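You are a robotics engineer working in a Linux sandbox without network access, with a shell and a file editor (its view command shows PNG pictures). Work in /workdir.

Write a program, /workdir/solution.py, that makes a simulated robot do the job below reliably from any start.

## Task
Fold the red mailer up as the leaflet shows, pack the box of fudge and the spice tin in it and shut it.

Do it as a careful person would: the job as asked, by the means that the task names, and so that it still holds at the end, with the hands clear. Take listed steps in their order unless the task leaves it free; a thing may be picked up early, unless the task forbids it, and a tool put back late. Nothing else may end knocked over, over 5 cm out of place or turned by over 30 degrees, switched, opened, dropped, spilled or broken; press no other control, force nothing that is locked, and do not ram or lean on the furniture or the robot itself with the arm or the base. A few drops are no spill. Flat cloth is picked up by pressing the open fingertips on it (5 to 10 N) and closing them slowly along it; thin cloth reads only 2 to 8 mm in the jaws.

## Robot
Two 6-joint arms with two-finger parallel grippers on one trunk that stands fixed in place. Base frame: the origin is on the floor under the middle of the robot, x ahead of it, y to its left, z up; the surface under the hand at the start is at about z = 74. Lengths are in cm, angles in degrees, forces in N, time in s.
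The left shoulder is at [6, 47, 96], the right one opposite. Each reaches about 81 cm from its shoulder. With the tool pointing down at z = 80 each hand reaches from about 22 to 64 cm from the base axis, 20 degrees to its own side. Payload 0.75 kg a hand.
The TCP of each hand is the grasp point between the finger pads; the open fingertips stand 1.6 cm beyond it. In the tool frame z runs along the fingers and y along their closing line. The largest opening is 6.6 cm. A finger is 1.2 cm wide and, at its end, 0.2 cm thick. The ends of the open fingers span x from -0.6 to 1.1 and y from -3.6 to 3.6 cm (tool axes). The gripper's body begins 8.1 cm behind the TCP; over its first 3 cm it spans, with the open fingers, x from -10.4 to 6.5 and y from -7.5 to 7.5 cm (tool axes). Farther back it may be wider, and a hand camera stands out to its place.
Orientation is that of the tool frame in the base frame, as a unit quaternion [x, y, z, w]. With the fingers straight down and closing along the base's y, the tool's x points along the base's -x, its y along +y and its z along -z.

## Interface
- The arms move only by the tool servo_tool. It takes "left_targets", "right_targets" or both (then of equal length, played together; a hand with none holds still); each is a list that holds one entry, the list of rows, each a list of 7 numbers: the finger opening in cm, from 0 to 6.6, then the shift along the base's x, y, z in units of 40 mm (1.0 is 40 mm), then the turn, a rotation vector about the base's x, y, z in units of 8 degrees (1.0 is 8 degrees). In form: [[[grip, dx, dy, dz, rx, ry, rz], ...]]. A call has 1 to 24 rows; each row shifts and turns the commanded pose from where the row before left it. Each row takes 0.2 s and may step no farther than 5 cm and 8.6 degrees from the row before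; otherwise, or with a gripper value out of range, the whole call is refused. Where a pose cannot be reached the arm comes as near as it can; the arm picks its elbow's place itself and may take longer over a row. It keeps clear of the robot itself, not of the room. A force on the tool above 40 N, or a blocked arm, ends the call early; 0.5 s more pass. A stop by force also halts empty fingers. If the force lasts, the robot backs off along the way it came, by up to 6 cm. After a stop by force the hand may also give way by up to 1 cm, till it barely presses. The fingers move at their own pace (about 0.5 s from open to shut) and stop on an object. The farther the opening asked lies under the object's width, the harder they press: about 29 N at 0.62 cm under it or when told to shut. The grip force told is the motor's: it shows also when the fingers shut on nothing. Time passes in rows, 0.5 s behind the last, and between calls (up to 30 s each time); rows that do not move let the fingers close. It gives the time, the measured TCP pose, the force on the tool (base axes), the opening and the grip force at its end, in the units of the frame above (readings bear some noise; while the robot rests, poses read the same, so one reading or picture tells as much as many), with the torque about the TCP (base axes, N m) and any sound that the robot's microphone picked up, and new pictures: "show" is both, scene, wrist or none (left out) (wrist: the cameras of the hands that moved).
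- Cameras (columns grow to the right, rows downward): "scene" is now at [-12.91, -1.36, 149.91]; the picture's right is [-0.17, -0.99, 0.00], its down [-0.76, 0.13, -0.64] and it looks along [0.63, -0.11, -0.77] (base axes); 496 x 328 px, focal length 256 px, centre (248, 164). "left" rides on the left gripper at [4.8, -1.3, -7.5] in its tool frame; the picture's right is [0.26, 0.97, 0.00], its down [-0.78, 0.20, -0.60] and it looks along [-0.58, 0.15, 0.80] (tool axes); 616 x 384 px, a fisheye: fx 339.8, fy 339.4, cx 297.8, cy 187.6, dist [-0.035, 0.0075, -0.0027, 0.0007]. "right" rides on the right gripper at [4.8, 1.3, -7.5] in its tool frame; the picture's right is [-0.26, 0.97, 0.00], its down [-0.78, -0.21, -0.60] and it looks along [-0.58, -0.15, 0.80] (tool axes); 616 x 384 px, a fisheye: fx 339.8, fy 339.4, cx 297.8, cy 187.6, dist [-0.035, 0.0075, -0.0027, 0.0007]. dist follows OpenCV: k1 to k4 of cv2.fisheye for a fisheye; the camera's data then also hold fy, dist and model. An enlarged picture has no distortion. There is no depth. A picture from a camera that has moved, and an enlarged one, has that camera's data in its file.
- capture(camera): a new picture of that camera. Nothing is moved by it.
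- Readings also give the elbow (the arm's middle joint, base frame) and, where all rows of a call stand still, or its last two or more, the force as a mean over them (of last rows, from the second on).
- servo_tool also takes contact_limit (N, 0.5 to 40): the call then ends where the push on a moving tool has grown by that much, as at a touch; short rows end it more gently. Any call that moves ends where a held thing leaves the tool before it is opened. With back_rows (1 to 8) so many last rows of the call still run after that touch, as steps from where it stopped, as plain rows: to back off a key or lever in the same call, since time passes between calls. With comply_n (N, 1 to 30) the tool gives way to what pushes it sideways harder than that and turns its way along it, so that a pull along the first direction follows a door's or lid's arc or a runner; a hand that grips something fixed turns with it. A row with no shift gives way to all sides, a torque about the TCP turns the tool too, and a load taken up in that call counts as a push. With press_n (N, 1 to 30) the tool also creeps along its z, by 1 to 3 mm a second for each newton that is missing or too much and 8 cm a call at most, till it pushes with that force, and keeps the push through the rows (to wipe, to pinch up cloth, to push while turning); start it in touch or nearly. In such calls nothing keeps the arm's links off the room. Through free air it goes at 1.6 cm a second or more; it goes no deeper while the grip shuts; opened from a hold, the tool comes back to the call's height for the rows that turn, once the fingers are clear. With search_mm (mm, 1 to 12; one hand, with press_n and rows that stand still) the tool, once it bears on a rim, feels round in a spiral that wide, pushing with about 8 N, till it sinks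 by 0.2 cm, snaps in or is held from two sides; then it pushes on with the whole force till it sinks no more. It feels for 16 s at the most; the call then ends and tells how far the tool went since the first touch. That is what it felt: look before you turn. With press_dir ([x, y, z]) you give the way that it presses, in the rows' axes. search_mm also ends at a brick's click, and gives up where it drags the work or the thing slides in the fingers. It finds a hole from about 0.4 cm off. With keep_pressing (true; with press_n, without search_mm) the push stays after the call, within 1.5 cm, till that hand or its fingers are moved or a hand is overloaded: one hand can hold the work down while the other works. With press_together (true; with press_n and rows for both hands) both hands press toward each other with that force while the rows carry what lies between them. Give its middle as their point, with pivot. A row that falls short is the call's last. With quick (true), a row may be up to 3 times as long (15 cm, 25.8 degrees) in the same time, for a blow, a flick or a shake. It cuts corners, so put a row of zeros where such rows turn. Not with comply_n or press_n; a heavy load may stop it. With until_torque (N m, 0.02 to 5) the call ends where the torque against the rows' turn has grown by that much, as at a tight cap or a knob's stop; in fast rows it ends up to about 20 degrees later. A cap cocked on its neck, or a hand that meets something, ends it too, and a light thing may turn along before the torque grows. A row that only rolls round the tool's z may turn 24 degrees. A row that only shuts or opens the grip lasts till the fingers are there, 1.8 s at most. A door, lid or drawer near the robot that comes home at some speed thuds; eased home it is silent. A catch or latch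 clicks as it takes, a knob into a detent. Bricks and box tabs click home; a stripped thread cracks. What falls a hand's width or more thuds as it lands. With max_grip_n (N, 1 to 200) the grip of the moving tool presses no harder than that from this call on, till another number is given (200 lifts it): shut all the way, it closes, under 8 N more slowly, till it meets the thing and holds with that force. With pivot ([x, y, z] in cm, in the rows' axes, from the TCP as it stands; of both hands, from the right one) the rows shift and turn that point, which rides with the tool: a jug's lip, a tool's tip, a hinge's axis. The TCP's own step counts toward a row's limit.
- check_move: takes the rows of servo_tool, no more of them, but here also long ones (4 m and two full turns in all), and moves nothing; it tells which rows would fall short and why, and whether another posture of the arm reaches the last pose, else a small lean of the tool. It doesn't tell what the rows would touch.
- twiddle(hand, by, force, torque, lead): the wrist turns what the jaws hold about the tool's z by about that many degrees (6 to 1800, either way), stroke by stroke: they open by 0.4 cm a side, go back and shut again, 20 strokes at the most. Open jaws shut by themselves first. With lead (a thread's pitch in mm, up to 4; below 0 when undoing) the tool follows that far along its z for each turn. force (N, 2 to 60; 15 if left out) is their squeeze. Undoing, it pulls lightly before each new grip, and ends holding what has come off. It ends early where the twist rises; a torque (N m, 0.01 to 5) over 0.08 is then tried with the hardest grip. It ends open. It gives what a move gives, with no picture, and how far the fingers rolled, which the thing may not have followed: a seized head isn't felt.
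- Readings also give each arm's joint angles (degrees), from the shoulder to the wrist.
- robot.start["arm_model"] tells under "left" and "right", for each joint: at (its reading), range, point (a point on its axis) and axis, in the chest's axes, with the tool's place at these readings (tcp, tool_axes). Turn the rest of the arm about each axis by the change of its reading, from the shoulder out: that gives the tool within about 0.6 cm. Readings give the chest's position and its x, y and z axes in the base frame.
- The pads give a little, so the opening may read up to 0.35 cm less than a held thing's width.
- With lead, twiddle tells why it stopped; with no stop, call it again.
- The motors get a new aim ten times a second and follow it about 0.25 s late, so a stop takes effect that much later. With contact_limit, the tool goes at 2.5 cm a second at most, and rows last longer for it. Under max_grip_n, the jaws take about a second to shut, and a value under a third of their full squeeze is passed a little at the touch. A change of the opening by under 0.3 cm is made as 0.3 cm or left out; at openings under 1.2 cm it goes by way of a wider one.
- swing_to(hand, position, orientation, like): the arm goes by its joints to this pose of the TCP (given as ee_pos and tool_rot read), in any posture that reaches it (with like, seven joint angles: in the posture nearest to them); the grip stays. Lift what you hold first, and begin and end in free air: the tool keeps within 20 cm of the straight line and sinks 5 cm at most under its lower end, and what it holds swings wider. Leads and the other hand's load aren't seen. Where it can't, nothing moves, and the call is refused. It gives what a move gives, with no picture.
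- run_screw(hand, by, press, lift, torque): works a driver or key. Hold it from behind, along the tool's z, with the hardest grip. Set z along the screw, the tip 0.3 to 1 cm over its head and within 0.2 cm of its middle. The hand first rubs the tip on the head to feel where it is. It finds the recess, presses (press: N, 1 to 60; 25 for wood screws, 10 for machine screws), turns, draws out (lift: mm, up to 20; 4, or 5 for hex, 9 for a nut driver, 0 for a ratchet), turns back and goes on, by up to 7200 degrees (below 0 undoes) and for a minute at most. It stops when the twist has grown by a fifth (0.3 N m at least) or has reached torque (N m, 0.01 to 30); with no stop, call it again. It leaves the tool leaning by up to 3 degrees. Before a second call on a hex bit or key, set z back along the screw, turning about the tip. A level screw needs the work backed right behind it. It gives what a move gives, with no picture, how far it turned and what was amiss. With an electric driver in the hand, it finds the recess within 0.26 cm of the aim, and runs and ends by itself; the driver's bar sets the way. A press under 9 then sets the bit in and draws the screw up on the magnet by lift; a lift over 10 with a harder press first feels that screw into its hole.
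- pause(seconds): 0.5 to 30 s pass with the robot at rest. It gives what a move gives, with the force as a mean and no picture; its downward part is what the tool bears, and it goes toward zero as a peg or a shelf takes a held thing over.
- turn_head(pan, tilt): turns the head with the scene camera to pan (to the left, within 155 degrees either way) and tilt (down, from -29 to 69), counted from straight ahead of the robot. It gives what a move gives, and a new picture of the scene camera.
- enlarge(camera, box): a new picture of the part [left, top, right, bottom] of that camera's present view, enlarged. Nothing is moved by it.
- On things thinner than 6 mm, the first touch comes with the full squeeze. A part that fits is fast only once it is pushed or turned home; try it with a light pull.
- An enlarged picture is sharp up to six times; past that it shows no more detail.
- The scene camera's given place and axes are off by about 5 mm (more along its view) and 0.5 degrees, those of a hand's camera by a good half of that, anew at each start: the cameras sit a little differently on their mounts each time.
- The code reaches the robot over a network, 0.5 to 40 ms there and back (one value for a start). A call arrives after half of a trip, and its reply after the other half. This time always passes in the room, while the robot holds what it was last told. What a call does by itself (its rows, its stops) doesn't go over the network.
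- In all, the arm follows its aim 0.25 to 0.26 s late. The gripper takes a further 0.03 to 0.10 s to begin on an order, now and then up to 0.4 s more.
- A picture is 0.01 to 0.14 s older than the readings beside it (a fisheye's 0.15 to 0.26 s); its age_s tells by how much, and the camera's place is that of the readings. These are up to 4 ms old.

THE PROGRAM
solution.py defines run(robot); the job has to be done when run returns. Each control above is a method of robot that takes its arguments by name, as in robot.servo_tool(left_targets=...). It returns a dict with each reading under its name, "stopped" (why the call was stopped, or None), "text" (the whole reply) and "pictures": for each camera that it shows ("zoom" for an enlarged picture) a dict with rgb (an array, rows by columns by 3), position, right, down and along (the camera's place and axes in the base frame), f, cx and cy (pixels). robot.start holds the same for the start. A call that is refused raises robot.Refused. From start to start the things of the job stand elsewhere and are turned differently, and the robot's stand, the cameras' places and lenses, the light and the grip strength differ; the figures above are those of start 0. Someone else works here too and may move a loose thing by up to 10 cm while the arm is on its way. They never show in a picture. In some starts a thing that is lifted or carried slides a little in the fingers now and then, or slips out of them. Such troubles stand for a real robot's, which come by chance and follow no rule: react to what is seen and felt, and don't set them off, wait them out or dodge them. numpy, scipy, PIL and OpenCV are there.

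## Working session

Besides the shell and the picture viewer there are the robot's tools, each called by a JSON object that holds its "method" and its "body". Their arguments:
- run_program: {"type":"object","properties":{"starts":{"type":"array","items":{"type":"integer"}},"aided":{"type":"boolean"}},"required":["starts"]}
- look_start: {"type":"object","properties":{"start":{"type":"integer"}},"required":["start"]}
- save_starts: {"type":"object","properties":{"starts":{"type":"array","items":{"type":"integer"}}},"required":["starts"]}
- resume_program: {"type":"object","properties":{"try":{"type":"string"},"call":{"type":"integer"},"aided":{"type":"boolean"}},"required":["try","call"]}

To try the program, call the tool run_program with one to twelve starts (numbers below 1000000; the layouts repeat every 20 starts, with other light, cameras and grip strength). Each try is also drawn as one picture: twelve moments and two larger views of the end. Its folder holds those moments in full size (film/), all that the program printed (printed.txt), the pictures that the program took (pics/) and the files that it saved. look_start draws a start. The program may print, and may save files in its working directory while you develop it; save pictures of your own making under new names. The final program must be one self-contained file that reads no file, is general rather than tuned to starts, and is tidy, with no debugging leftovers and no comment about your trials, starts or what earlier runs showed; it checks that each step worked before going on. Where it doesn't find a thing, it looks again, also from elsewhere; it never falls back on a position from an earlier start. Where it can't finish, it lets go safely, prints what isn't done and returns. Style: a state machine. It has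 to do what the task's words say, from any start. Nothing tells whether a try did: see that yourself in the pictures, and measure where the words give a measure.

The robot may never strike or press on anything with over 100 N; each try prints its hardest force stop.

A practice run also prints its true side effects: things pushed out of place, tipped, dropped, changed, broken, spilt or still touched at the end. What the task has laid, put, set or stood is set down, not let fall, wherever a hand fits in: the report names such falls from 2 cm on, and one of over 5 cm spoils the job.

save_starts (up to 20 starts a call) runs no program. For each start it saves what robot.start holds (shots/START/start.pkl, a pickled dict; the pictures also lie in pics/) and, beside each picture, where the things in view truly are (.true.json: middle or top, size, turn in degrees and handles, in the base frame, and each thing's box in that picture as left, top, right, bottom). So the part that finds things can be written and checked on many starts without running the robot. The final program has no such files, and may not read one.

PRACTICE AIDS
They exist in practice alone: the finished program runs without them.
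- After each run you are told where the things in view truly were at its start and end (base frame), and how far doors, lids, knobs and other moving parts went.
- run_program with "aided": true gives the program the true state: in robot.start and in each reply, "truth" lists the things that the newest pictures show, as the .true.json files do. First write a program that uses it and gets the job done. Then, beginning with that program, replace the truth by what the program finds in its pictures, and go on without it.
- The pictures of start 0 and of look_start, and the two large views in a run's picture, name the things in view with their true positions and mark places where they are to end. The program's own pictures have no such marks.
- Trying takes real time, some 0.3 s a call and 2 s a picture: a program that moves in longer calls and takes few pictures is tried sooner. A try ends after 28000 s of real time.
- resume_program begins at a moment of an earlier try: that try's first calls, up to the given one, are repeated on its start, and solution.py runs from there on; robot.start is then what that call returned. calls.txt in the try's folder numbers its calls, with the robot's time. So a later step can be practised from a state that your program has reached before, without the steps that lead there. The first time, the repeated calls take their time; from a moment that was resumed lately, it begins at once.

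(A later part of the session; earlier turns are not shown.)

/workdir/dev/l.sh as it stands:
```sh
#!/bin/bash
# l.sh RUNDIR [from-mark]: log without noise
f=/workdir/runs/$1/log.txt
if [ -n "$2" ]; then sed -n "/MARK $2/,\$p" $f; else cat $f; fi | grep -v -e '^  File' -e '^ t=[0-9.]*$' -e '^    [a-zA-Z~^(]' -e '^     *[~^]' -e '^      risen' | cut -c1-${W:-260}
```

{"method": "run_program", "body": {"starts": [33,20,38,32], "aided": true}}

```text
start 33: the program ran to its end; ended at 430 s after 248 calls; force stops 0; side effects: none; picture: runs/045_start33/film.png
truly, at the start (base frame, cm): red mailer middle [33.2, 8.8, 74.1], turned -50.0 degrees; box of fudge middle [48.3, -19.4, 74.9], turned 10.0 degrees; red mailer inside top [33.5, 9.1, 74.3], turned -50.0 degrees; spice tin middle [59.1, -10.1, 74.9], turned -24.0 degrees; red mailer back wall middle [39.9, 14.4, 74.1], turned to -0.0 degrees (shut 90.0, open 0.0); red mailer left back ear middle [32.8, 22.6, 74.1], turned to 0.0 degrees (shut 90.0, open 0.0); red mailer left outer wall middle [25.5, 18.2, 74.1], turned to -0.0 degrees (shut 90.0, open 0.0); red mailer front wall middle [26.5, 3.3, 74.1], turned to 0.0 degrees (shut 90.0, open 0.0); red mailer left wall top middle [23.2, 20.9, 74.1], turned to 0.0 degrees (shut 90.0, open 0.0); red mailer lid middle [46.4, 19.8, 74.1], turned to -0.0 degrees (shut 90.0, open 0.0); red mailer left front ear middle [19.7, 11.8, 74.1], turned to -0.0 degrees (shut 90.0, open 0.0); red mailer right back ear middle [46.7, 5.9, 74.1], turned to 0.0 degrees (shut 90.0, open 0.0); red mailer right outer wall middle [40.9, -0.5, 74.1], turned to -0.0 degrees (shut 90.0, open 0.0); red mailer left lid wing middle [40.0, 27.5, 74.1], turned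 to 0.0 degrees (shut 90.0, open 0.0); red mailer left inner wall middle [20.9, 23.6, 74.1], turned to 0.0 degrees (shut 90.0, open 0.0); red mailer right front ear middle [33.5, -5.0, 74.1], turned to -0.0 degrees (shut 90.0, open 0.0)
truly, at the end (base frame, cm): red mailer middle [37.9, -18.6, 74.4], turned -90.0 degrees; box of fudge middle [40.4, 38.8, 74.9], turned -164.0 degrees; red mailer inside top [38.3, -18.6, 74.6], turned -90.0 degrees; red mailer right front ear middle [33.7, -26.6, 77.9], turned to 102.4 degrees (shut 90.0, open 0.0); red mailer front wall middle [31.5, -18.7, 77.2], turned to 73.3 degrees (shut 90.0, open 0.0); red mailer left front ear middle [33.6, -10.7, 77.9], turned to 102.8 degrees (shut 90.0, open 0.0); red mailer right outer wall middle [38.0, -30.7, 74.4], turned to 0.0 degrees (shut 90.0, open 0.0); red mailer right wall top middle [38.0, -34.3, 74.4], turned to -0.7 degrees (shut 90.0, open 0.0); red mailer back wall middle [46.6, -18.6, 75.0], turned to 1.5 degrees (shut 90.0, open 0.0); red mailer right back ear middle [46.5, -29.4, 74.9], turned to 1.0 degrees (shut 90.0, open 0.0); red mailer left outer wall middle [37.9, -6.5, 74.5], turned to -0.8 degrees (shut 90.0, open 0.0); red mailer right inner wall middle [38.0, -37.8, 74.3], turned to -0.6 degrees (shut 90.0, open 0.0); red mailer left back ear middle [46.4, -7.7, 75.0], turned to -0.0 degrees (shut 90.0, open 0.0); red mailer left wall top middle [37.8, -2.9, 74.4], turned to 0.3 degrees (shut 90.0, open 0.0); red mailer lid middle [55.0, -18.5, 75.8], turned to 1.9 degrees (shut 90.0, open 0.0); red mailer right lid wing middle [55.1, -28.6, 75.8], turned to 1.3 degrees (shut 90.0, open 0.0)
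truly, parts that move: red mailer back wall turns from 90 (shut) to 0 (open) degrees: -0 at the start, -0.1 to 2.6 on the way, 1.5 at the end; red mailer left back ear turns from 90 (shut) to 0 (open) degrees: 0 at the start, 0 to 0.1 on the way, -0 at the end; red mailer left outer wall turns from 90 (shut) to 0 (open) degrees: -0 at the start, -6.2 to 0.6 on the way, -0.8 at the end; red mailer front wall turns from 90 (shut) to 0 (open) degrees: 0 at the start, 0 to 145.2 on the way, 73.3 at the end; red mailer left wall top turns from 90 (shut) to 0 (open) degrees: 0 at the start, -0.3 to 1.4 on the way, 0.3 at the end; red mailer lid turns from 90 (shut) to 0 (open) degrees: -0 at the start, -3.6 to 12 on the way, 1.9 at the end; red mailer left front ear turns from 90 (shut) to 0 (open) degrees: -0 at the start, -24.3 to 172 on the way, 102.8 at the end; red mailer right back ear turns from 90 (shut) to 0 (open) degrees: 0 at the start, 0 to 1.1 on the way, 1 at the end

start 20: the program ran to its end; ended at 671 s after 407 calls; force stops 0; side effects: gift mailer right side is still touched; picture: runs/045_start20/film.png
truly, at the start (base frame, cm): red mailer middle [37.1, 13.8, 74.1], turned -60.0 degrees; box of fudge middle [46.4, -17.6, 74.9], turned 20.0 degrees; red mailer inside top [37.4, 14.0, 74.3], turned -60.0 degrees; spice tin middle [61.3, -19.2, 74.9], turned -130.0 degrees; red mailer front wall middle [29.6, 9.5, 74.1], turned to 0.0 degrees (shut 90.0, open 0.0); red mailer left front ear middle [24.3, 19.0, 74.1], turned to -0.0 degrees (shut 90.0, open 0.0); red mailer left outer wall middle [31.0, 24.3, 74.1], turned to -0.0 degrees (shut 90.0, open 0.0); red mailer left wall top middle [29.3, 27.4, 74.1], turned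 to 0.0 degrees (shut 90.0, open 0.0); red mailer back wall middle [44.6, 18.1, 74.1], turned to -0.0 degrees (shut 90.0, open 0.0); red mailer left back ear middle [39.0, 27.4, 74.1], turned to 0.0 degrees (shut 90.0, open 0.0); red mailer left inner wall middle [27.5, 30.4, 74.1], turned to 0.0 degrees (shut 90.0, open 0.0); red mailer right front ear middle [35.1, 0.1, 74.1], turned to -0.0 degrees (shut 90.0, open 0.0); red mailer right outer wall middle [43.1, 3.3, 74.1], turned to -0.0 degrees (shut 90.0, open 0.0); red mailer right back ear middle [49.9, 8.6, 74.1], turned to 0.0 degrees (shut 90.0, open 0.0); red mailer right wall top middle [44.9, 0.2, 74.1], turned to 0.0 degrees (shut 90.0, open 0.0); red mailer lid middle [51.9, 22.3, 74.1], turned to -0.0 degrees (shut 90.0, open 0.0)
truly, at the end (base frame, cm): red mailer middle [31.5, 2.8, 74.1], turned -71.0 degrees; box of fudge middle [38.5, 39.5, 74.9], turned 18.0 degrees; red mailer inside top [31.9, 3.0, 74.3], turned -71.0 degrees; spice tin middle [61.3, -19.2, 74.9], turned -130.0 degrees; red mailer right outer wall middle [35.4, -8.6, 74.1], turned to -0.0 degrees (shut 90.0, open 0.0); red mailer right front ear middle [31.0, -6.2, 77.5], turned to 92.0 degrees (shut 90.0, open 0.0); red mailer right back ear middle [40.4, -3.1, 77.9], turned to 89.0 degrees (shut 90.0, open 0.0); red mailer right wall top middle [36.6, -12.0, 74.2], turned to 0.4 degrees (shut 90.0, open 0.0); red mailer left inner wall middle [28.3, 12.3, 81.0], turned to 75.2 degrees (shut 90.0, open 0.0); red mailer left back ear middle [35.0, 12.6, 77.9], turned to 99.7 degrees (shut 90.0, open 0.0); red mailer back wall middle [39.1, 5.4, 76.1], turned to 36.4 degrees (shut 90.0, open 0.0); red mailer front wall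 middle [26.0, 1.0, 77.3], turned to 83.2 degrees (shut 90.0, open 0.0); red mailer left wall top middle [27.3, 15.1, 79.6], turned to 33.8 degrees (shut 90.0, open 0.0); red mailer right inner wall middle [37.7, -15.3, 74.2], turned to 0.3 degrees (shut 90.0, open 0.0); red mailer left lid wing middle [42.3, 17.2, 81.1], turned to 0.9 degrees (shut 90.0, open 0.0); red mailer left outer wall middle [28.0, 13.1, 76.7], turned to 51.1 degrees (shut 90.0, open 0.0)
truly, parts that move: red mailer front wall turns from 90 (shut) to 0 (open) degrees: 0 at the start, 0 to 144.4 on the way, 83.2 at the end; red mailer left front ear turns from 90 (shut) to 0 (open) degrees: -0 at the start, -22.1 to 172 on the way, 113.5 at the end; red mailer left outer wall turns from 90 (shut) to 0 (open) degrees: -0 at the start, -0 to 90.5 on the way, 51.1 at the end; red mailer left wall top turns from 90 (shut) to 0 (open) degrees: 0 at the start, -0.6 to 67 on the way, 33.8 at the end; red mailer back wall turns from 90 (shut) to 0 (open) degrees: -0 at the start, -0.2 to 88.2 on the way, 36.4 at the end; red mailer left back ear turns from 90 (shut) to 0 (open) degrees: 0 at the start, 0 to 172 on the way, 99.7 at the end; red mailer left inner wall turns from 90 (shut) to 0 (open) degrees: 0 at the start, 0 to 125.7 on the way, 75.2 at the end; red mailer right front ear turns from 90 (shut) to 0 (open) degrees: -0 at the start, -22.1 to 172 on the way, 92 at the end

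start 38: the program ran to its end; ended at 1191 s after 669 calls; force stops 3, the hardest at 41 N; side effects: none; picture: runs/045_start38/film.png
truly, at the start (base frame, cm): red mailer middle [34.2, 13.6, 74.1], turned -103.0 degrees; box of fudge middle [38.4, -13.0, 74.9], turned -23.0 degrees; red mailer inside top [34.6, 13.6, 74.3], turned -103.0 degrees; spice tin middle [53.7, -12.4, 74.9], turned 63.0 degrees; red mailer right inner wall middle [29.8, -5.0, 74.1], turned to 0.0 degrees (shut 90.0, open 0.0); red mailer right wall top middle [30.6, -1.6, 74.1], turned to 0.0 degrees (shut 90.0, open 0.0); red mailer right back ear middle [40.0, 1.1, 74.1], turned to 0.0 degrees (shut 90.0, open 0.0); red mailer left outer wall middle [37.0, 25.4, 74.1], turned to -0.0 degrees (shut 90.0, open 0.0); red mailer left back ear middle [45.0, 22.3, 74.1], turned to 0.0 degrees (shut 90.0, open 0.0); red mailer left wall top middle [37.9, 28.9, 74.1], turned to 0.0 degrees (shut 90.0, open 0.0); red mailer right lid wing middle [48.6, -0.1, 74.1], turned to 0.0 degrees (shut 90.0, open 0.0); red mailer right outer wall middle [31.5, 1.9, 74.1], turned to -0.0 degrees (shut 90.0, open 0.0); red mailer left front ear middle [28.5, 26.2, 74.1], turned to -0.0 degrees (shut 90.0, open 0.0); red mailer back wall middle [42.7, 11.6, 74.1], turned to -0.0 degrees (shut 90.0, open 0.0); red mailer front wall middle [25.9, 15.6, 74.1], turned to -0.0 degrees (shut 90.0, open 0.0); red mailer left inner wall middle [38.7, 32.3, 74.1], turned to 0.0 degrees (shut 90.0, open 0.0)
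truly, at the end (base frame, cm): red mailer middle [37.1, 6.6, 74.1], turned -77.0 degrees; box of fudge middle [61.0, 29.8, 74.9], turned 132.0 degrees; red mailer inside top [37.5, 6.7, 74.3], turned -77.0 degrees; spice tin middle [53.9, -17.0, 74.9], turned 109.0 degrees; red mailer left lid wing middle [40.7, 17.8, 85.9], turned to -1.0 degrees (shut 90.0, open 0.0); red mailer left wall top middle [35.1, 14.9, 80.7], turned to 80.8 degrees (shut 90.0, open 0.0); red mailer right inner wall middle [40.0, -6.1, 77.6], turned to 66.0 degrees (shut 90.0, open 0.0); red mailer right wall top middle [40.6, -8.4, 75.2], turned to 67.2 degrees (shut 90.0, open 0.0); red mailer right lid wing middle [45.3, -1.9, 85.9], turned to 0.1 degrees (shut 90.0, open 0.0); red mailer left outer wall middle [35.1, 15.2, 77.4], turned to 89.6 degrees (shut 90.0, open 0.0); red mailer left inner wall middle [35.2, 14.5, 77.6], turned to 98.5 degrees (shut 90.0, open 0.0); red mailer left back ear middle [38.2, 15.6, 77.4], turned to 89.5 degrees (shut 90.0, open 0.0); red mailer left front ear middle [32.1, 14.1, 77.4], turned to 89.5 degrees (shut 90.0, open 0.0); red mailer right front ear middle [35.8, -1.9, 77.4], turned to 103.0 degrees (shut 90.0, open 0.0); red mailer tuck flap middle [43.4, 8.1, 94.0], turned to 0.0 degrees (shut 90.0, open 0.0); red mailer right outer wall middle [39.8, -5.2, 74.5], turned to 6.4 degrees (shut 90.0, open 0.0)
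truly, parts that move: red mailer right inner wall turns from 90 (shut) to 0 (open) degrees: 0 at the start, -0.3 to 140.3 on the way, 66 at the end; red mailer right wall top turns from 90 (shut) to 0 (open) degrees: 0 at the start, -3.4 to 125.3 on the way, 67.2 at the end; red mailer right back ear turns from 90 (shut) to 0 (open) degrees: 0 at the start, 0 to 172 on the way, 102.5 at the end; red mailer left outer wall turns from 90 (shut) to 0 (open) degrees: -0 at the start, -0.9 to 90.7 on the way, 89.6 at the end; red mailer left back ear turns from 90 (shut) to 0 (open) degrees: 0 at the start, 0 to 172 on the way, 89.5 at the end; red mailer left wall top turns from 90 (shut) to 0 (open) degrees: 0 at the start, -0.8 to 90.3 on the way, 80.8 at the end; red mailer right lid wing turns from 90 (shut) to 0 (open) degrees: 0 at the start, 0 to 0.4 on the way, 0.1 at the end; red mailer right outer wall turns from 90 (shut) to 0 (open) degrees: -0 at the start, -17.3 to 91.2 on the way, 6.4 at the end

start 32: the program ran to its end; ended at 1088 s after 615 calls; force stops 0; side effects: none; picture: runs/045_start32/film.png
truly, at the start (base frame, cm): red mailer middle [41.3, 19.8, 74.1], turned -156.0 degrees; box of fudge middle [25.4, -4.3, 74.9], turned -11.0 degrees; red mailer inside top [41.5, 19.5, 74.3], turned -156.0 degrees; spice tin middle [43.0, -20.5, 74.9], turned -81.0 degrees; red mailer right lid wing middle [39.2, 0.1, 74.1], turned to 0.0 degrees (shut 90.0, open 0.0); red mailer right back ear middle [34.9, 7.6, 74.1], turned to 0.0 degrees (shut 90.0, open 0.0); red mailer front wall middle [37.8, 27.7, 74.1], turned to 0.0 degrees (shut 90.0, open 0.0); red mailer right outer wall middle [30.3, 14.9, 74.1], turned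 to -0.0 degrees (shut 90.0, open 0.0); red mailer lid middle [48.4, 4.2, 74.1], turned to -0.0 degrees (shut 90.0, open 0.0); red mailer right front ear middle [27.9, 23.1, 74.1], turned to -0.0 degrees (shut 90.0, open 0.0); red mailer tuck flap middle [51.8, -3.2, 74.1], turned to -0.0 degrees (shut 90.0, open 0.0); red mailer back wall middle [44.9, 11.9, 74.1], turned to -0.0 degrees (shut 90.0, open 0.0); red mailer right wall top middle [27.1, 13.4, 74.1], turned to 0.0 degrees (shut 90.0, open 0.0); red mailer right inner wall middle [23.8, 11.9, 74.1], turned to 0.0 degrees (shut 90.0, open 0.0); red mailer left outer wall middle [52.4, 24.8, 74.1], turned to -0.0 degrees (shut 90.0, open 0.0); red mailer left front ear middle [47.7, 32.1, 74.1], turned to -0.0 degrees (shut 90.0, open 0.0)
truly, at the end (base frame, cm): red mailer middle [37.0, 2.6, 74.1], turned -90.0 degrees; spice tin middle [37.1, -0.5, 75.2], turned 143.0 degrees; red mailer right wall top middle [37.1, -5.9, 80.7], turned to 89.3 degrees (shut 90.0, open 0.0); red mailer right lid wing middle [36.7, -4.5, 81.8], turned to 103.1 degrees (shut 90.0, open 0.0); red mailer right front ear middle [34.1, -5.9, 77.2], turned to 89.5 degrees (shut 90.0, open 0.0); red mailer right outer wall middle [37.1, -6.2, 77.4], turned to 89.6 degrees (shut 90.0, open 0.0); red mailer right inner wall middle [37.1, -5.5, 77.5], turned to 90.0 degrees (shut 90.0, open 0.0); red mailer left lid wing middle [36.6, 10.4, 81.7], turned to 88.3 degrees (shut 90.0, open 0.0); red mailer left wall top middle [37.0, 11.1, 80.7], turned to 80.1 degrees (shut 90.0, open 0.0); red mailer right back ear middle [40.0, -5.9, 77.2], turned to 89.5 degrees (shut 90.0, open 0.0); red mailer tuck flap middle [31.0, 2.6,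 85.7], turned to 53.8 degrees (shut 90.0, open 0.0); red mailer left front ear middle [34.0, 11.1, 77.2], turned to 89.5 degrees (shut 90.0, open 0.0); red mailer left outer wall middle [37.0, 11.5, 77.4], turned to 89.7 degrees (shut 90.0, open 0.0); red mailer left inner wall middle [37.0, 10.7, 77.6], turned to 99.2 degrees (shut 90.0, open 0.0); red mailer lid middle [38.0, 2.6, 83.7], turned to 54.1 degrees (shut 90.0, open 0.0); red mailer left back ear middle [39.9, 11.1, 77.2], turned to 89.5 degrees (shut 90.0, open 0.0)
truly, parts that move: red mailer right lid wing turns from 90 (shut) to 0 (open) degrees: 0 at the start, 0 to 172 on the way, 103.1 at the end; red mailer right back ear turns from 90 (shut) to 0 (open) degrees: 0 at the start, 0 to 171.9 on the way, 89.5 at the end; red mailer front wall turns from 90 (shut) to 0 (open) degrees: 0 at the start, 0 to 143.5 on the way, 90.8 at the end; red mailer right outer wall turns from 90 (shut) to 0 (open) degrees: -0 at the start, -0.1 to 90.5 on the way, 89.6 at the end; red mailer lid turns from 90 (shut) to 0 (open) degrees: -0 at the start, -2.1 to 86.9 on the way, 54.1 at the end; red mailer right front ear turns from 90 (shut) to 0 (open) degrees: -0 at the start, -19.7 to 172 on the way, 89.5 at the end; red mailer tuck flap turns from 90 (shut) to 0 (open) degrees: -0 at the start, -0 to 110.1 on the way, 53.8 at the end; red mailer back wall turns from 90 (shut) to 0 (open) degrees: -0 at the start, -0 to 91.2 on the way, 91.2 at the end
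```

```bash
cd /workdir && wc -l runs/045_*/log.txt && W=230 dev/l.sh 045_start33
```

```text
  277 runs/045_start20/log.txt
  321 runs/045_start32/log.txt
  132 runs/045_start33/log.txt
  350 runs/045_start38/log.txt
 1080 total
   calibration {'left': np.int64(5), 'right': np.int64(5), 'scene': np.int64(1)}
   search scene box of fudge ('(48.0 -18.9 74.9)', '(10.2)')
   search scene spice tin ('(59.0 -9.5 75.0)', '(0.0)')
surveyed (32.67 9.14 -49.95) (48.0 -18.9 10.2) (59.0 -9.5 0.0) || dge=(48.3, -19.4, 74.9, 10.0, 0) || tin=(59.1, -10.1, 74.9, -24.0, 0) || M=(33.2, 8.8, 74.1, -50.0, 0)
   places {'front wall': '(36 6 -70)2.0', 'left front ear': '(36 6 -90)2.0', 'right front ear': '(36 6 -90)2.0', 'back ears': '(36 4 -90)2.0', 'left side': '(36 4 -85)2.0', 'right side': '(36 4 -85)2.0', 'pack left': '(36 4 -85)2.
   zero (0.0 0.1 0.2 -2.7 3.2 -0.5)(0.3 -0.3 0.1) (1.6 0.5 -0.5 -3.2 0.4 -3.6)(-0.1 0.4 0.0)
#### MARK clear_table t 24.4 call 15 wall 49 cpu 2 (32.7 9.1 -50.0)
   shift spice tin right 27.0 (59.0 -9.5 75.0) to (40.0 -1.0 75.0) (83.5) for left
Trouble at 'set the goods aside': the spice tin is not where it was.
   at clear_table > shift > transfer > pick > sight_from
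trouble t=37.3 | l (31.07 31.41 19.08) e(0.11 -0.20 0.04) F(-1 1 1) g6.60 | r (59.29 -9.56 5.91) e(0.00 0.00 0.00) F(0 1 1) g6.60 || tin=(58.1, -15.4, 74.9, -24.0, 0)
   look  32.65 9.12 -50.0 moved -0.01 -0.02 -0.0 n=[262] mis=0.00  ERR -0.55 0.32 0.0 
#### MARK clear_table t 52.4 call 28 wall 87 cpu 3 (32.7 9.1 -50.0)
   search scene spice tin ('(58.0 -15.0 75.0)', '(0.0)')
   shift box of fudge right 13.0 (48.0 -18.9 74.9) to (40.0 -1.0 75.0) (83.5) for left
   height corrected by (0.14)
   seen (47.97 -18.84 74.95) (10.1) off (-0.12 0.12 -5.64)
   height corrected by (-0.05)
   seen (47.91 -18.82 74.95) (10.1) off (0.07 0.24 -2.30)
on table t=73.9 | l (31.22 31.59 19.25) e(0.18 -0.24 0.01) F(-1 0 -0) g6.60 | r (48.08 -18.71 0.17) e(0.00 0.00 0.00) F(-4 -3 16) g6.60
gripped t=78.5 | r (47.70 -18.81 0.17) e(-0.17 -0.04 -0.00) F(3 1 -1) g5.12 || dge=(48.3, -19.4, 75.0, 9.0, 0)
set down t=93.4 | r (40.29 -0.83 0.48) e(0.00 0.00 0.00) F(1 -3 15) g5.12 || dge=(40.8, -1.2, 75.3, 83.0, 0)
transferred t=98.2 | r (40.17 -1.64 8.77) e(0.00 0.00 0.00) F(0 0 -1) g6.60 || dge=(40.5, -1.3, 75.2, 82.0, 0) || M=(32.9, 8.8, 74.2, -51.0, 0)
   shift box of fudge left 13.0 (40.0 -1.0 75.0) to (40.0 39.0 75.0) (16.8) for left
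   height corrected by (-0.27)
   seen (40.16 -1.03 74.95) (-97.2) off (0.16 -0.04 -5.14)
   height corrected by (-0.19)
   seen (40.20 -1.01 74.95) (-97.2) off (0.07 0.06 -2.38)
on table t=111.6 | l (40.05 -0.96 0.05) e(0.00 0.00 0.00) F(0 1 13) g6.60 | r (31.02 -21.69 19.95) e(-0.15 -0.30 0.02) F(2 1 -1) g6.60 || M=(32.9, 8.8, 74.1, -51.0, 0)
gripped t=116.1 | l (39.99 -0.64 0.18) e(-0.03 0.12 0.06) F(1 -2 -1) g5.12 || dge=(40.2, -1.2, 75.3, 82.0, 0) || M=(32.8, 8.8, 74.2, -51.0, 0)
set down t=130.0 | l (39.35 39.08 -0.29) e(0.00 0.00 0.00) F(0 -1 2) g5.12 | r (31.00 -21.81 20.08) e(-0.17 -0.42 0.14) F(1 1 0) g6.60 || dge=(40.4, 38.8, 75.0, -164.0, 1)
transferred t=135.2 | l (39.56 39.23 10.16) e(0.00 0.00 0.00) F(-1 0 -3) g6.54 || dge=(40.4, 38.8, 74.9, -164.0, 0)
   look  32.33 9.12 -50.6 moved -0.33 -0.00 -0.6 n=[261] mis=0.00  ERR -0.47 0.32 0.4 
#### MARK front_wall t 145.0 call 75 wall 258 cpu 5 (32.3 9.1 -50.6)
   touch left (0.32)
pinned t=153.7 | l (36.65 8.98 0.45) e(0.00 0.00 0.00) F(-6 8 24) g0.00 | r (31.04 -21.82 20.25) e(-0.14 -0.44 0.32) F(1 0 -0) g6.60 || M=(33.0, 8.6, 74.1, -51.0, 0)
   look r 32.53 8.85 -50.6 moved 0.20 -0.27 -0.0 n=[178, 67] mis=0.00 (-0.05 0.04 0.04) ERR -0.47 0.25 0.4 
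slipped t=168.9 | l (37.11 9.22 0.41) e(0.44 0.24 -0.03) F(-4 8 28) g0.00 | r (29.63 1.67 1.37) e(0.00 0.00 0.00) F(-1 -2 -0) g6.60 || M=(33.8, 8.9, 74.1, -51.0, 0)
   look r 33.24 9.18 -50.1 moved 0.71 0.33 0.5 n=[188, 65] mis=0.00 (-0.10 -0.10 -0.28) ERR -0.56 0.28 0.9 front -1/-0.0
slipped t=177.5 | r (30.10 2.42 0.83) e(0.00 0.00 0.00) F(-4 -4 3) g6.60
   look r 33.24 9.15 -50.1 moved 0.00 -0.03 -0.0 n=[182, 65] mis=0.00 (0.04 0.07 0.04) ERR -0.56 0.25 0.9 front -1/-0.0
lifted t=199.4 | l (37.37 9.31 0.45) e(0.69 0.32 0.01) F(-0 7 26) g0.00 | r (31.83 3.27 6.31) e(0.00 0.00 0.00) F(-1 -1 -1) g6.60 || M=(34.2, 9.2, 74.1, -51.0, 0) | front 19.3
   look  33.27 9.68 -51.1 moved 0.03 0.53 -0.9 n=[156] mis=0.01  ERR -0.53 0.28 0.9 front 19/19.3 || M=(33.8, 9.4, 74.1, -52.0, 0)
   touch left (0.01)
pinned t=211.9 | l (33.85 14.17 0.46) e(0.00 0.00 0.00) F(-6 8 24) g0.00 | r (27.48 -0.49 5.92) e(-0.11 -0.02 0.13) F(1 3 -1) g6.60 || M=(34.2, 8.8, 74.1, -51.0, 0)
   look r 33.73 9.10 -51.0 moved 0.46 -0.58 0.1 n=[136, 67] mis=0.01 (0.08 -0.07 0.32) ERR -0.47 0.30 0.0 front 19/19.3
lifted t=224.2 | r (31.35 2.97 4.85) e(0.00 0.00 0.00) F(-4 -5 -2) g6.60 || M=(34.3, 8.8, 74.2, -51.0, 0) | front 55.1
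creased t=259.1 | l (34.02 14.22 0.45) e(0.16 0.04 -0.01) F(-2 4 25) g0.00 | r (37.48 7.82 3.78) e(-0.25 0.10 0.33) F(-5 -5 8) g6.60 || M=(34.6, 8.8, 74.1, -50.0, 0) | front 145.2 | front ear L -24.3 | front ear R -24.3
   look  33.72 9.48 -49.7 moved -0.02 0.38 1.3 n=[268] mis=0.00  ERR -0.58 0.28 0.3 front 106/86.6, front ear L -12/-10.9, front ear R -15/-10.9 || M=(34.3, 9.2, 74.2, -50.0, 0) | front 86.6 | front ear L -10.9 | front ear R -10.9
#### MARK front_ears t 269.9 call 155 wall 546 cpu 6 (33.7 9.5 -49.7)
wall pinched t=276.0 | l (30.84 31.67 19.71) e(-0.11 0.18 0.01) F(2 -1 -0) g0.00 | r (33.06 1.53 3.11) e(0.02 -0.06 -0.02) F(2 2 8) g0.19 || M=(34.4, 9.3, 74.2, -50.0, 0) | front 85.4
carried t=281.4 | r (30.49 0.46 3.15) e(0.10 0.03 0.01) F(2 3 -1) g0.19 || M=(36.8, 5.9, 74.2, -90.0, 0)
   look  36.27 6.29 -89.6 moved 0.27 0.29 0.4 n=[274] mis=0.01  ERR -0.53 0.39 0.4 front 88/85.3, front ear L -10/-10.9
ear pinched t=291.6 | l (30.96 11.98 3.18) e(0.06 0.15 0.02) F(-3 5 2) g0.62 | r (30.42 0.35 3.15) e(0.03 -0.08 0.01) F(2 1 -0) g0.19 || M=(36.7, 5.7, 74.2, -91.0, 0) | front ear L 172.0
   look  36.19 5.95 -90.5 moved -0.07 -0.34 -0.9 n=[240] mis=0.01  ERR -0.51 0.35 0.5 front 89/86.1, front ear R -10/-10.9 || M=(36.7, 5.6, 74.2, -91.0, 0) | front 86.1
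ear pinched t=304.2 | l (31.17 11.94 3.16) e(0.26 0.11 0.00) F(-0 3 4) g0.62 | r (30.81 0.25 3.15) e(-0.02 -0.16 -0.00) F(-3 -5 3) g0.68 || M=(36.9, 5.6, 74.2, -91.0, 0) | front 86.7 | front ear R 172.0
carried t=312.1 | l (32.03 11.65 10.18) e(0.07 -0.07 0.24) F(1 -0 -1) g4.74 | r (30.57 -1.46 3.15) e(-0.11 0.12 -0.01) F(3 5 -1) g0.65 || M=(36.3, 4.2, 74.2, -87.0, 0) | front ear L 103.3
   mismatch (0.79)
   look  43.76 -23.19 -77.1 moved 7.76 -27.19 12.9 n=[129] mis=0.14  ERR 9.66 -6.09 11.9 front 91/73.3, front ear L 102/103.0, front ear R 102/114.0 || M=(34.1, -17.1, 85.7, -89.0, 25) | front 73.3 | front ear R 114.0
#### MARK back_ears t 318.0 call 185 wall 675 cpu 7 (43.8 -23.2 -77.1)
   mismatch (0.25)
   look  36.66 -17.41 -90.6 moved -7.10 5.78 -13.5 n=[116] mis=0.01  ERR -0.14 0.39 -0.6  || tin=(58.1, -15.3, 74.9, -23.0, 0) || M=(36.8, -17.8, 75.0, -90.0, 5) | flap -3.9 | lid -3.6 | outer L -5.8 | wing L 1.0
Trouble at 'fold the back ears in': the mailer is not where it was.
   at back_ears > bring > slide > look
trouble t=326.1 | l (39.53 -4.70 1.93) e(0.00 0.00 0.00) F(0 -1 2) g0.00 | r (60.62 -19.15 2.52) e(0.00 0.00 0.00) F(-6 -3 8) g0.00
   look  35.53 -17.01 -90.5 moved -1.13 0.40 0.1 n=[168] mis=0.01  ERR -0.47 0.29 0.5 front ear L 102/102.9, front ear R 102/102.5 || tin=(57.8, -14.7, 74.9, -23.0, 0) || M=(36.0, -17.3, 74.6, -91.0, 5) | front ear R 102.5 | lid -
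#### MARK back_ears t 339.4 call 198 wall 711 cpu 8 (35.5 -17.0 -90.5)
   look  35.96 -16.68 -91.9 moved 0.42 0.33 -1.3 n=[187] mis=0.01  ERR -0.14 0.62 -1.9  || tin=(57.9, -14.7, 75.0, -23.0, 0) || M=(36.1, -17.3, 74.7, -90.0, 3) | back 2.5 | flap -1.5 | lid 5.3 | outer L -0.9 | wing R 1.3
   touch left (-0.02)
   touch right (-1.54)
   touch right (-1.57)
   touch right (-1.57)
Trouble at 'fold the back ears in': something is in the way of the right fingertips.
   at back_ears > bring > slide > touch
trouble t=357.4 | l (35.95 1.80 0.30) e(-0.01 -0.00 -0.00) F(-1 -0 9) g0.00 | r (53.18 -16.73 1.98) e(0.00 0.00 0.00) F(-3 -3 6) g0.00 || tin=(58.4, -14.3, 74.9, -24.0, 0) || M=(36.7, -17.0, 74.3, -90.0, 1) | back ear R 1.1 | inne
   look  36.32 -17.56 -89.4 moved 0.37 -0.88 2.5 n=[166] mis=0.01  ERR -0.48 0.34 0.6 front ear L 102/102.8, front ear R 102/102.5 || tin=(58.8, -14.7, 74.9, -21.0, 0) || M=(36.8, -17.9, 74.5, -90.0, 3) | back 1.4 | lid 1.9 | oute
#### MARK back_ears t 370.3 call 215 wall 768 cpu 9 (36.3 -17.6 -89.4)
   look  36.78 -17.26 -90.4 moved 0.46 0.30 -1.1 n=[190] mis=0.01  ERR -0.12 0.54 -1.4  || tin=(58.9, -14.6, 74.9, -21.0, 0) || M=(36.9, -17.8, 74.7, -89.0, 3) | back 2.3 | inner L 0.7 | lid 4.6
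   touch left (-0.03)
   touch right (-1.51)
   touch right (-1.52)
   touch right (-1.52)
Trouble at 'fold the back ears in': something is in the way of the right fingertips.
   at back_ears > bring > slide > touch
trouble t=388.2 | l (36.00 1.52 0.28) e(-0.01 -0.00 0.01) F(-1 1 10) g0.00 | r (53.86 -16.98 1.94) e(0.00 0.00 0.00) F(-5 -1 6) g0.00 || tin=(59.4, -14.4, 74.9, -22.0, 0) || M=(37.4, -17.6, 74.3, -89.0, 1) | inner L 1.6 | lid 8.8 
   look  36.92 -18.23 -89.0 moved 0.14 -0.97 1.4 n=[166] mis=0.01  ERR -0.48 0.37 -0.0 front ear L 102/102.8, front ear R 102/102.4 || tin=(59.6, -15.0, 74.9, -18.0, 0) || M=(37.4, -18.6, 74.5, -89.0, 3) | back 1.5 | lid 1.8 | out
#### MARK back_ears t 401.0 call 232 wall 822 cpu 9 (36.9 -18.2 -89.0)
   look  37.36 -17.86 -90.5 moved 0.44 0.37 -1.5 n=[188] mis=0.01  ERR -0.04 0.64 -1.5  || tin=(59.7, -14.9, 74.9, -18.0, 0) || M=(37.4, -18.5, 74.7, -89.0, 3) | back 2.4 | flap -0.8 | inner L 0.7 | lid 4.6
   touch left (0.01)
   touch right (-1.45)
   touch right (-1.45)
   touch right (-1.44)
Trouble at 'fold the back ears in': something is in the way of the right fingertips.
   at back_ears > bring > slide > touch
trouble t=418.7 | l (36.61 0.46 0.30) e(-0.01 -0.00 0.01) F(0 1 10) g0.00 | r (54.16 -17.76 1.85) e(0.00 0.00 0.00) F(-2 -1 6) g0.00 || tin=(59.9, -14.7, 75.0, -18.0, 0) || M=(37.8, -18.3, 74.3, -89.0, 1) | inner L 1.7 | lid 8.7 |
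   look  37.47 -18.26 -89.6 moved 0.11 -0.40 0.9 n=[169] mis=0.01  ERR -0.43 0.34 0.4 front ear L 102/102.8, front ear R 102/102.4 || tin=(60.2, -15.1, 74.9, -16.0, 0) || M=(37.9, -18.6, 74.4, -90.0, 3) | back 1.5 | lid 1.9 | oute
Not done: fold the back ears in, and all that follows.
END t 430.2 calls 248 wall 869
```

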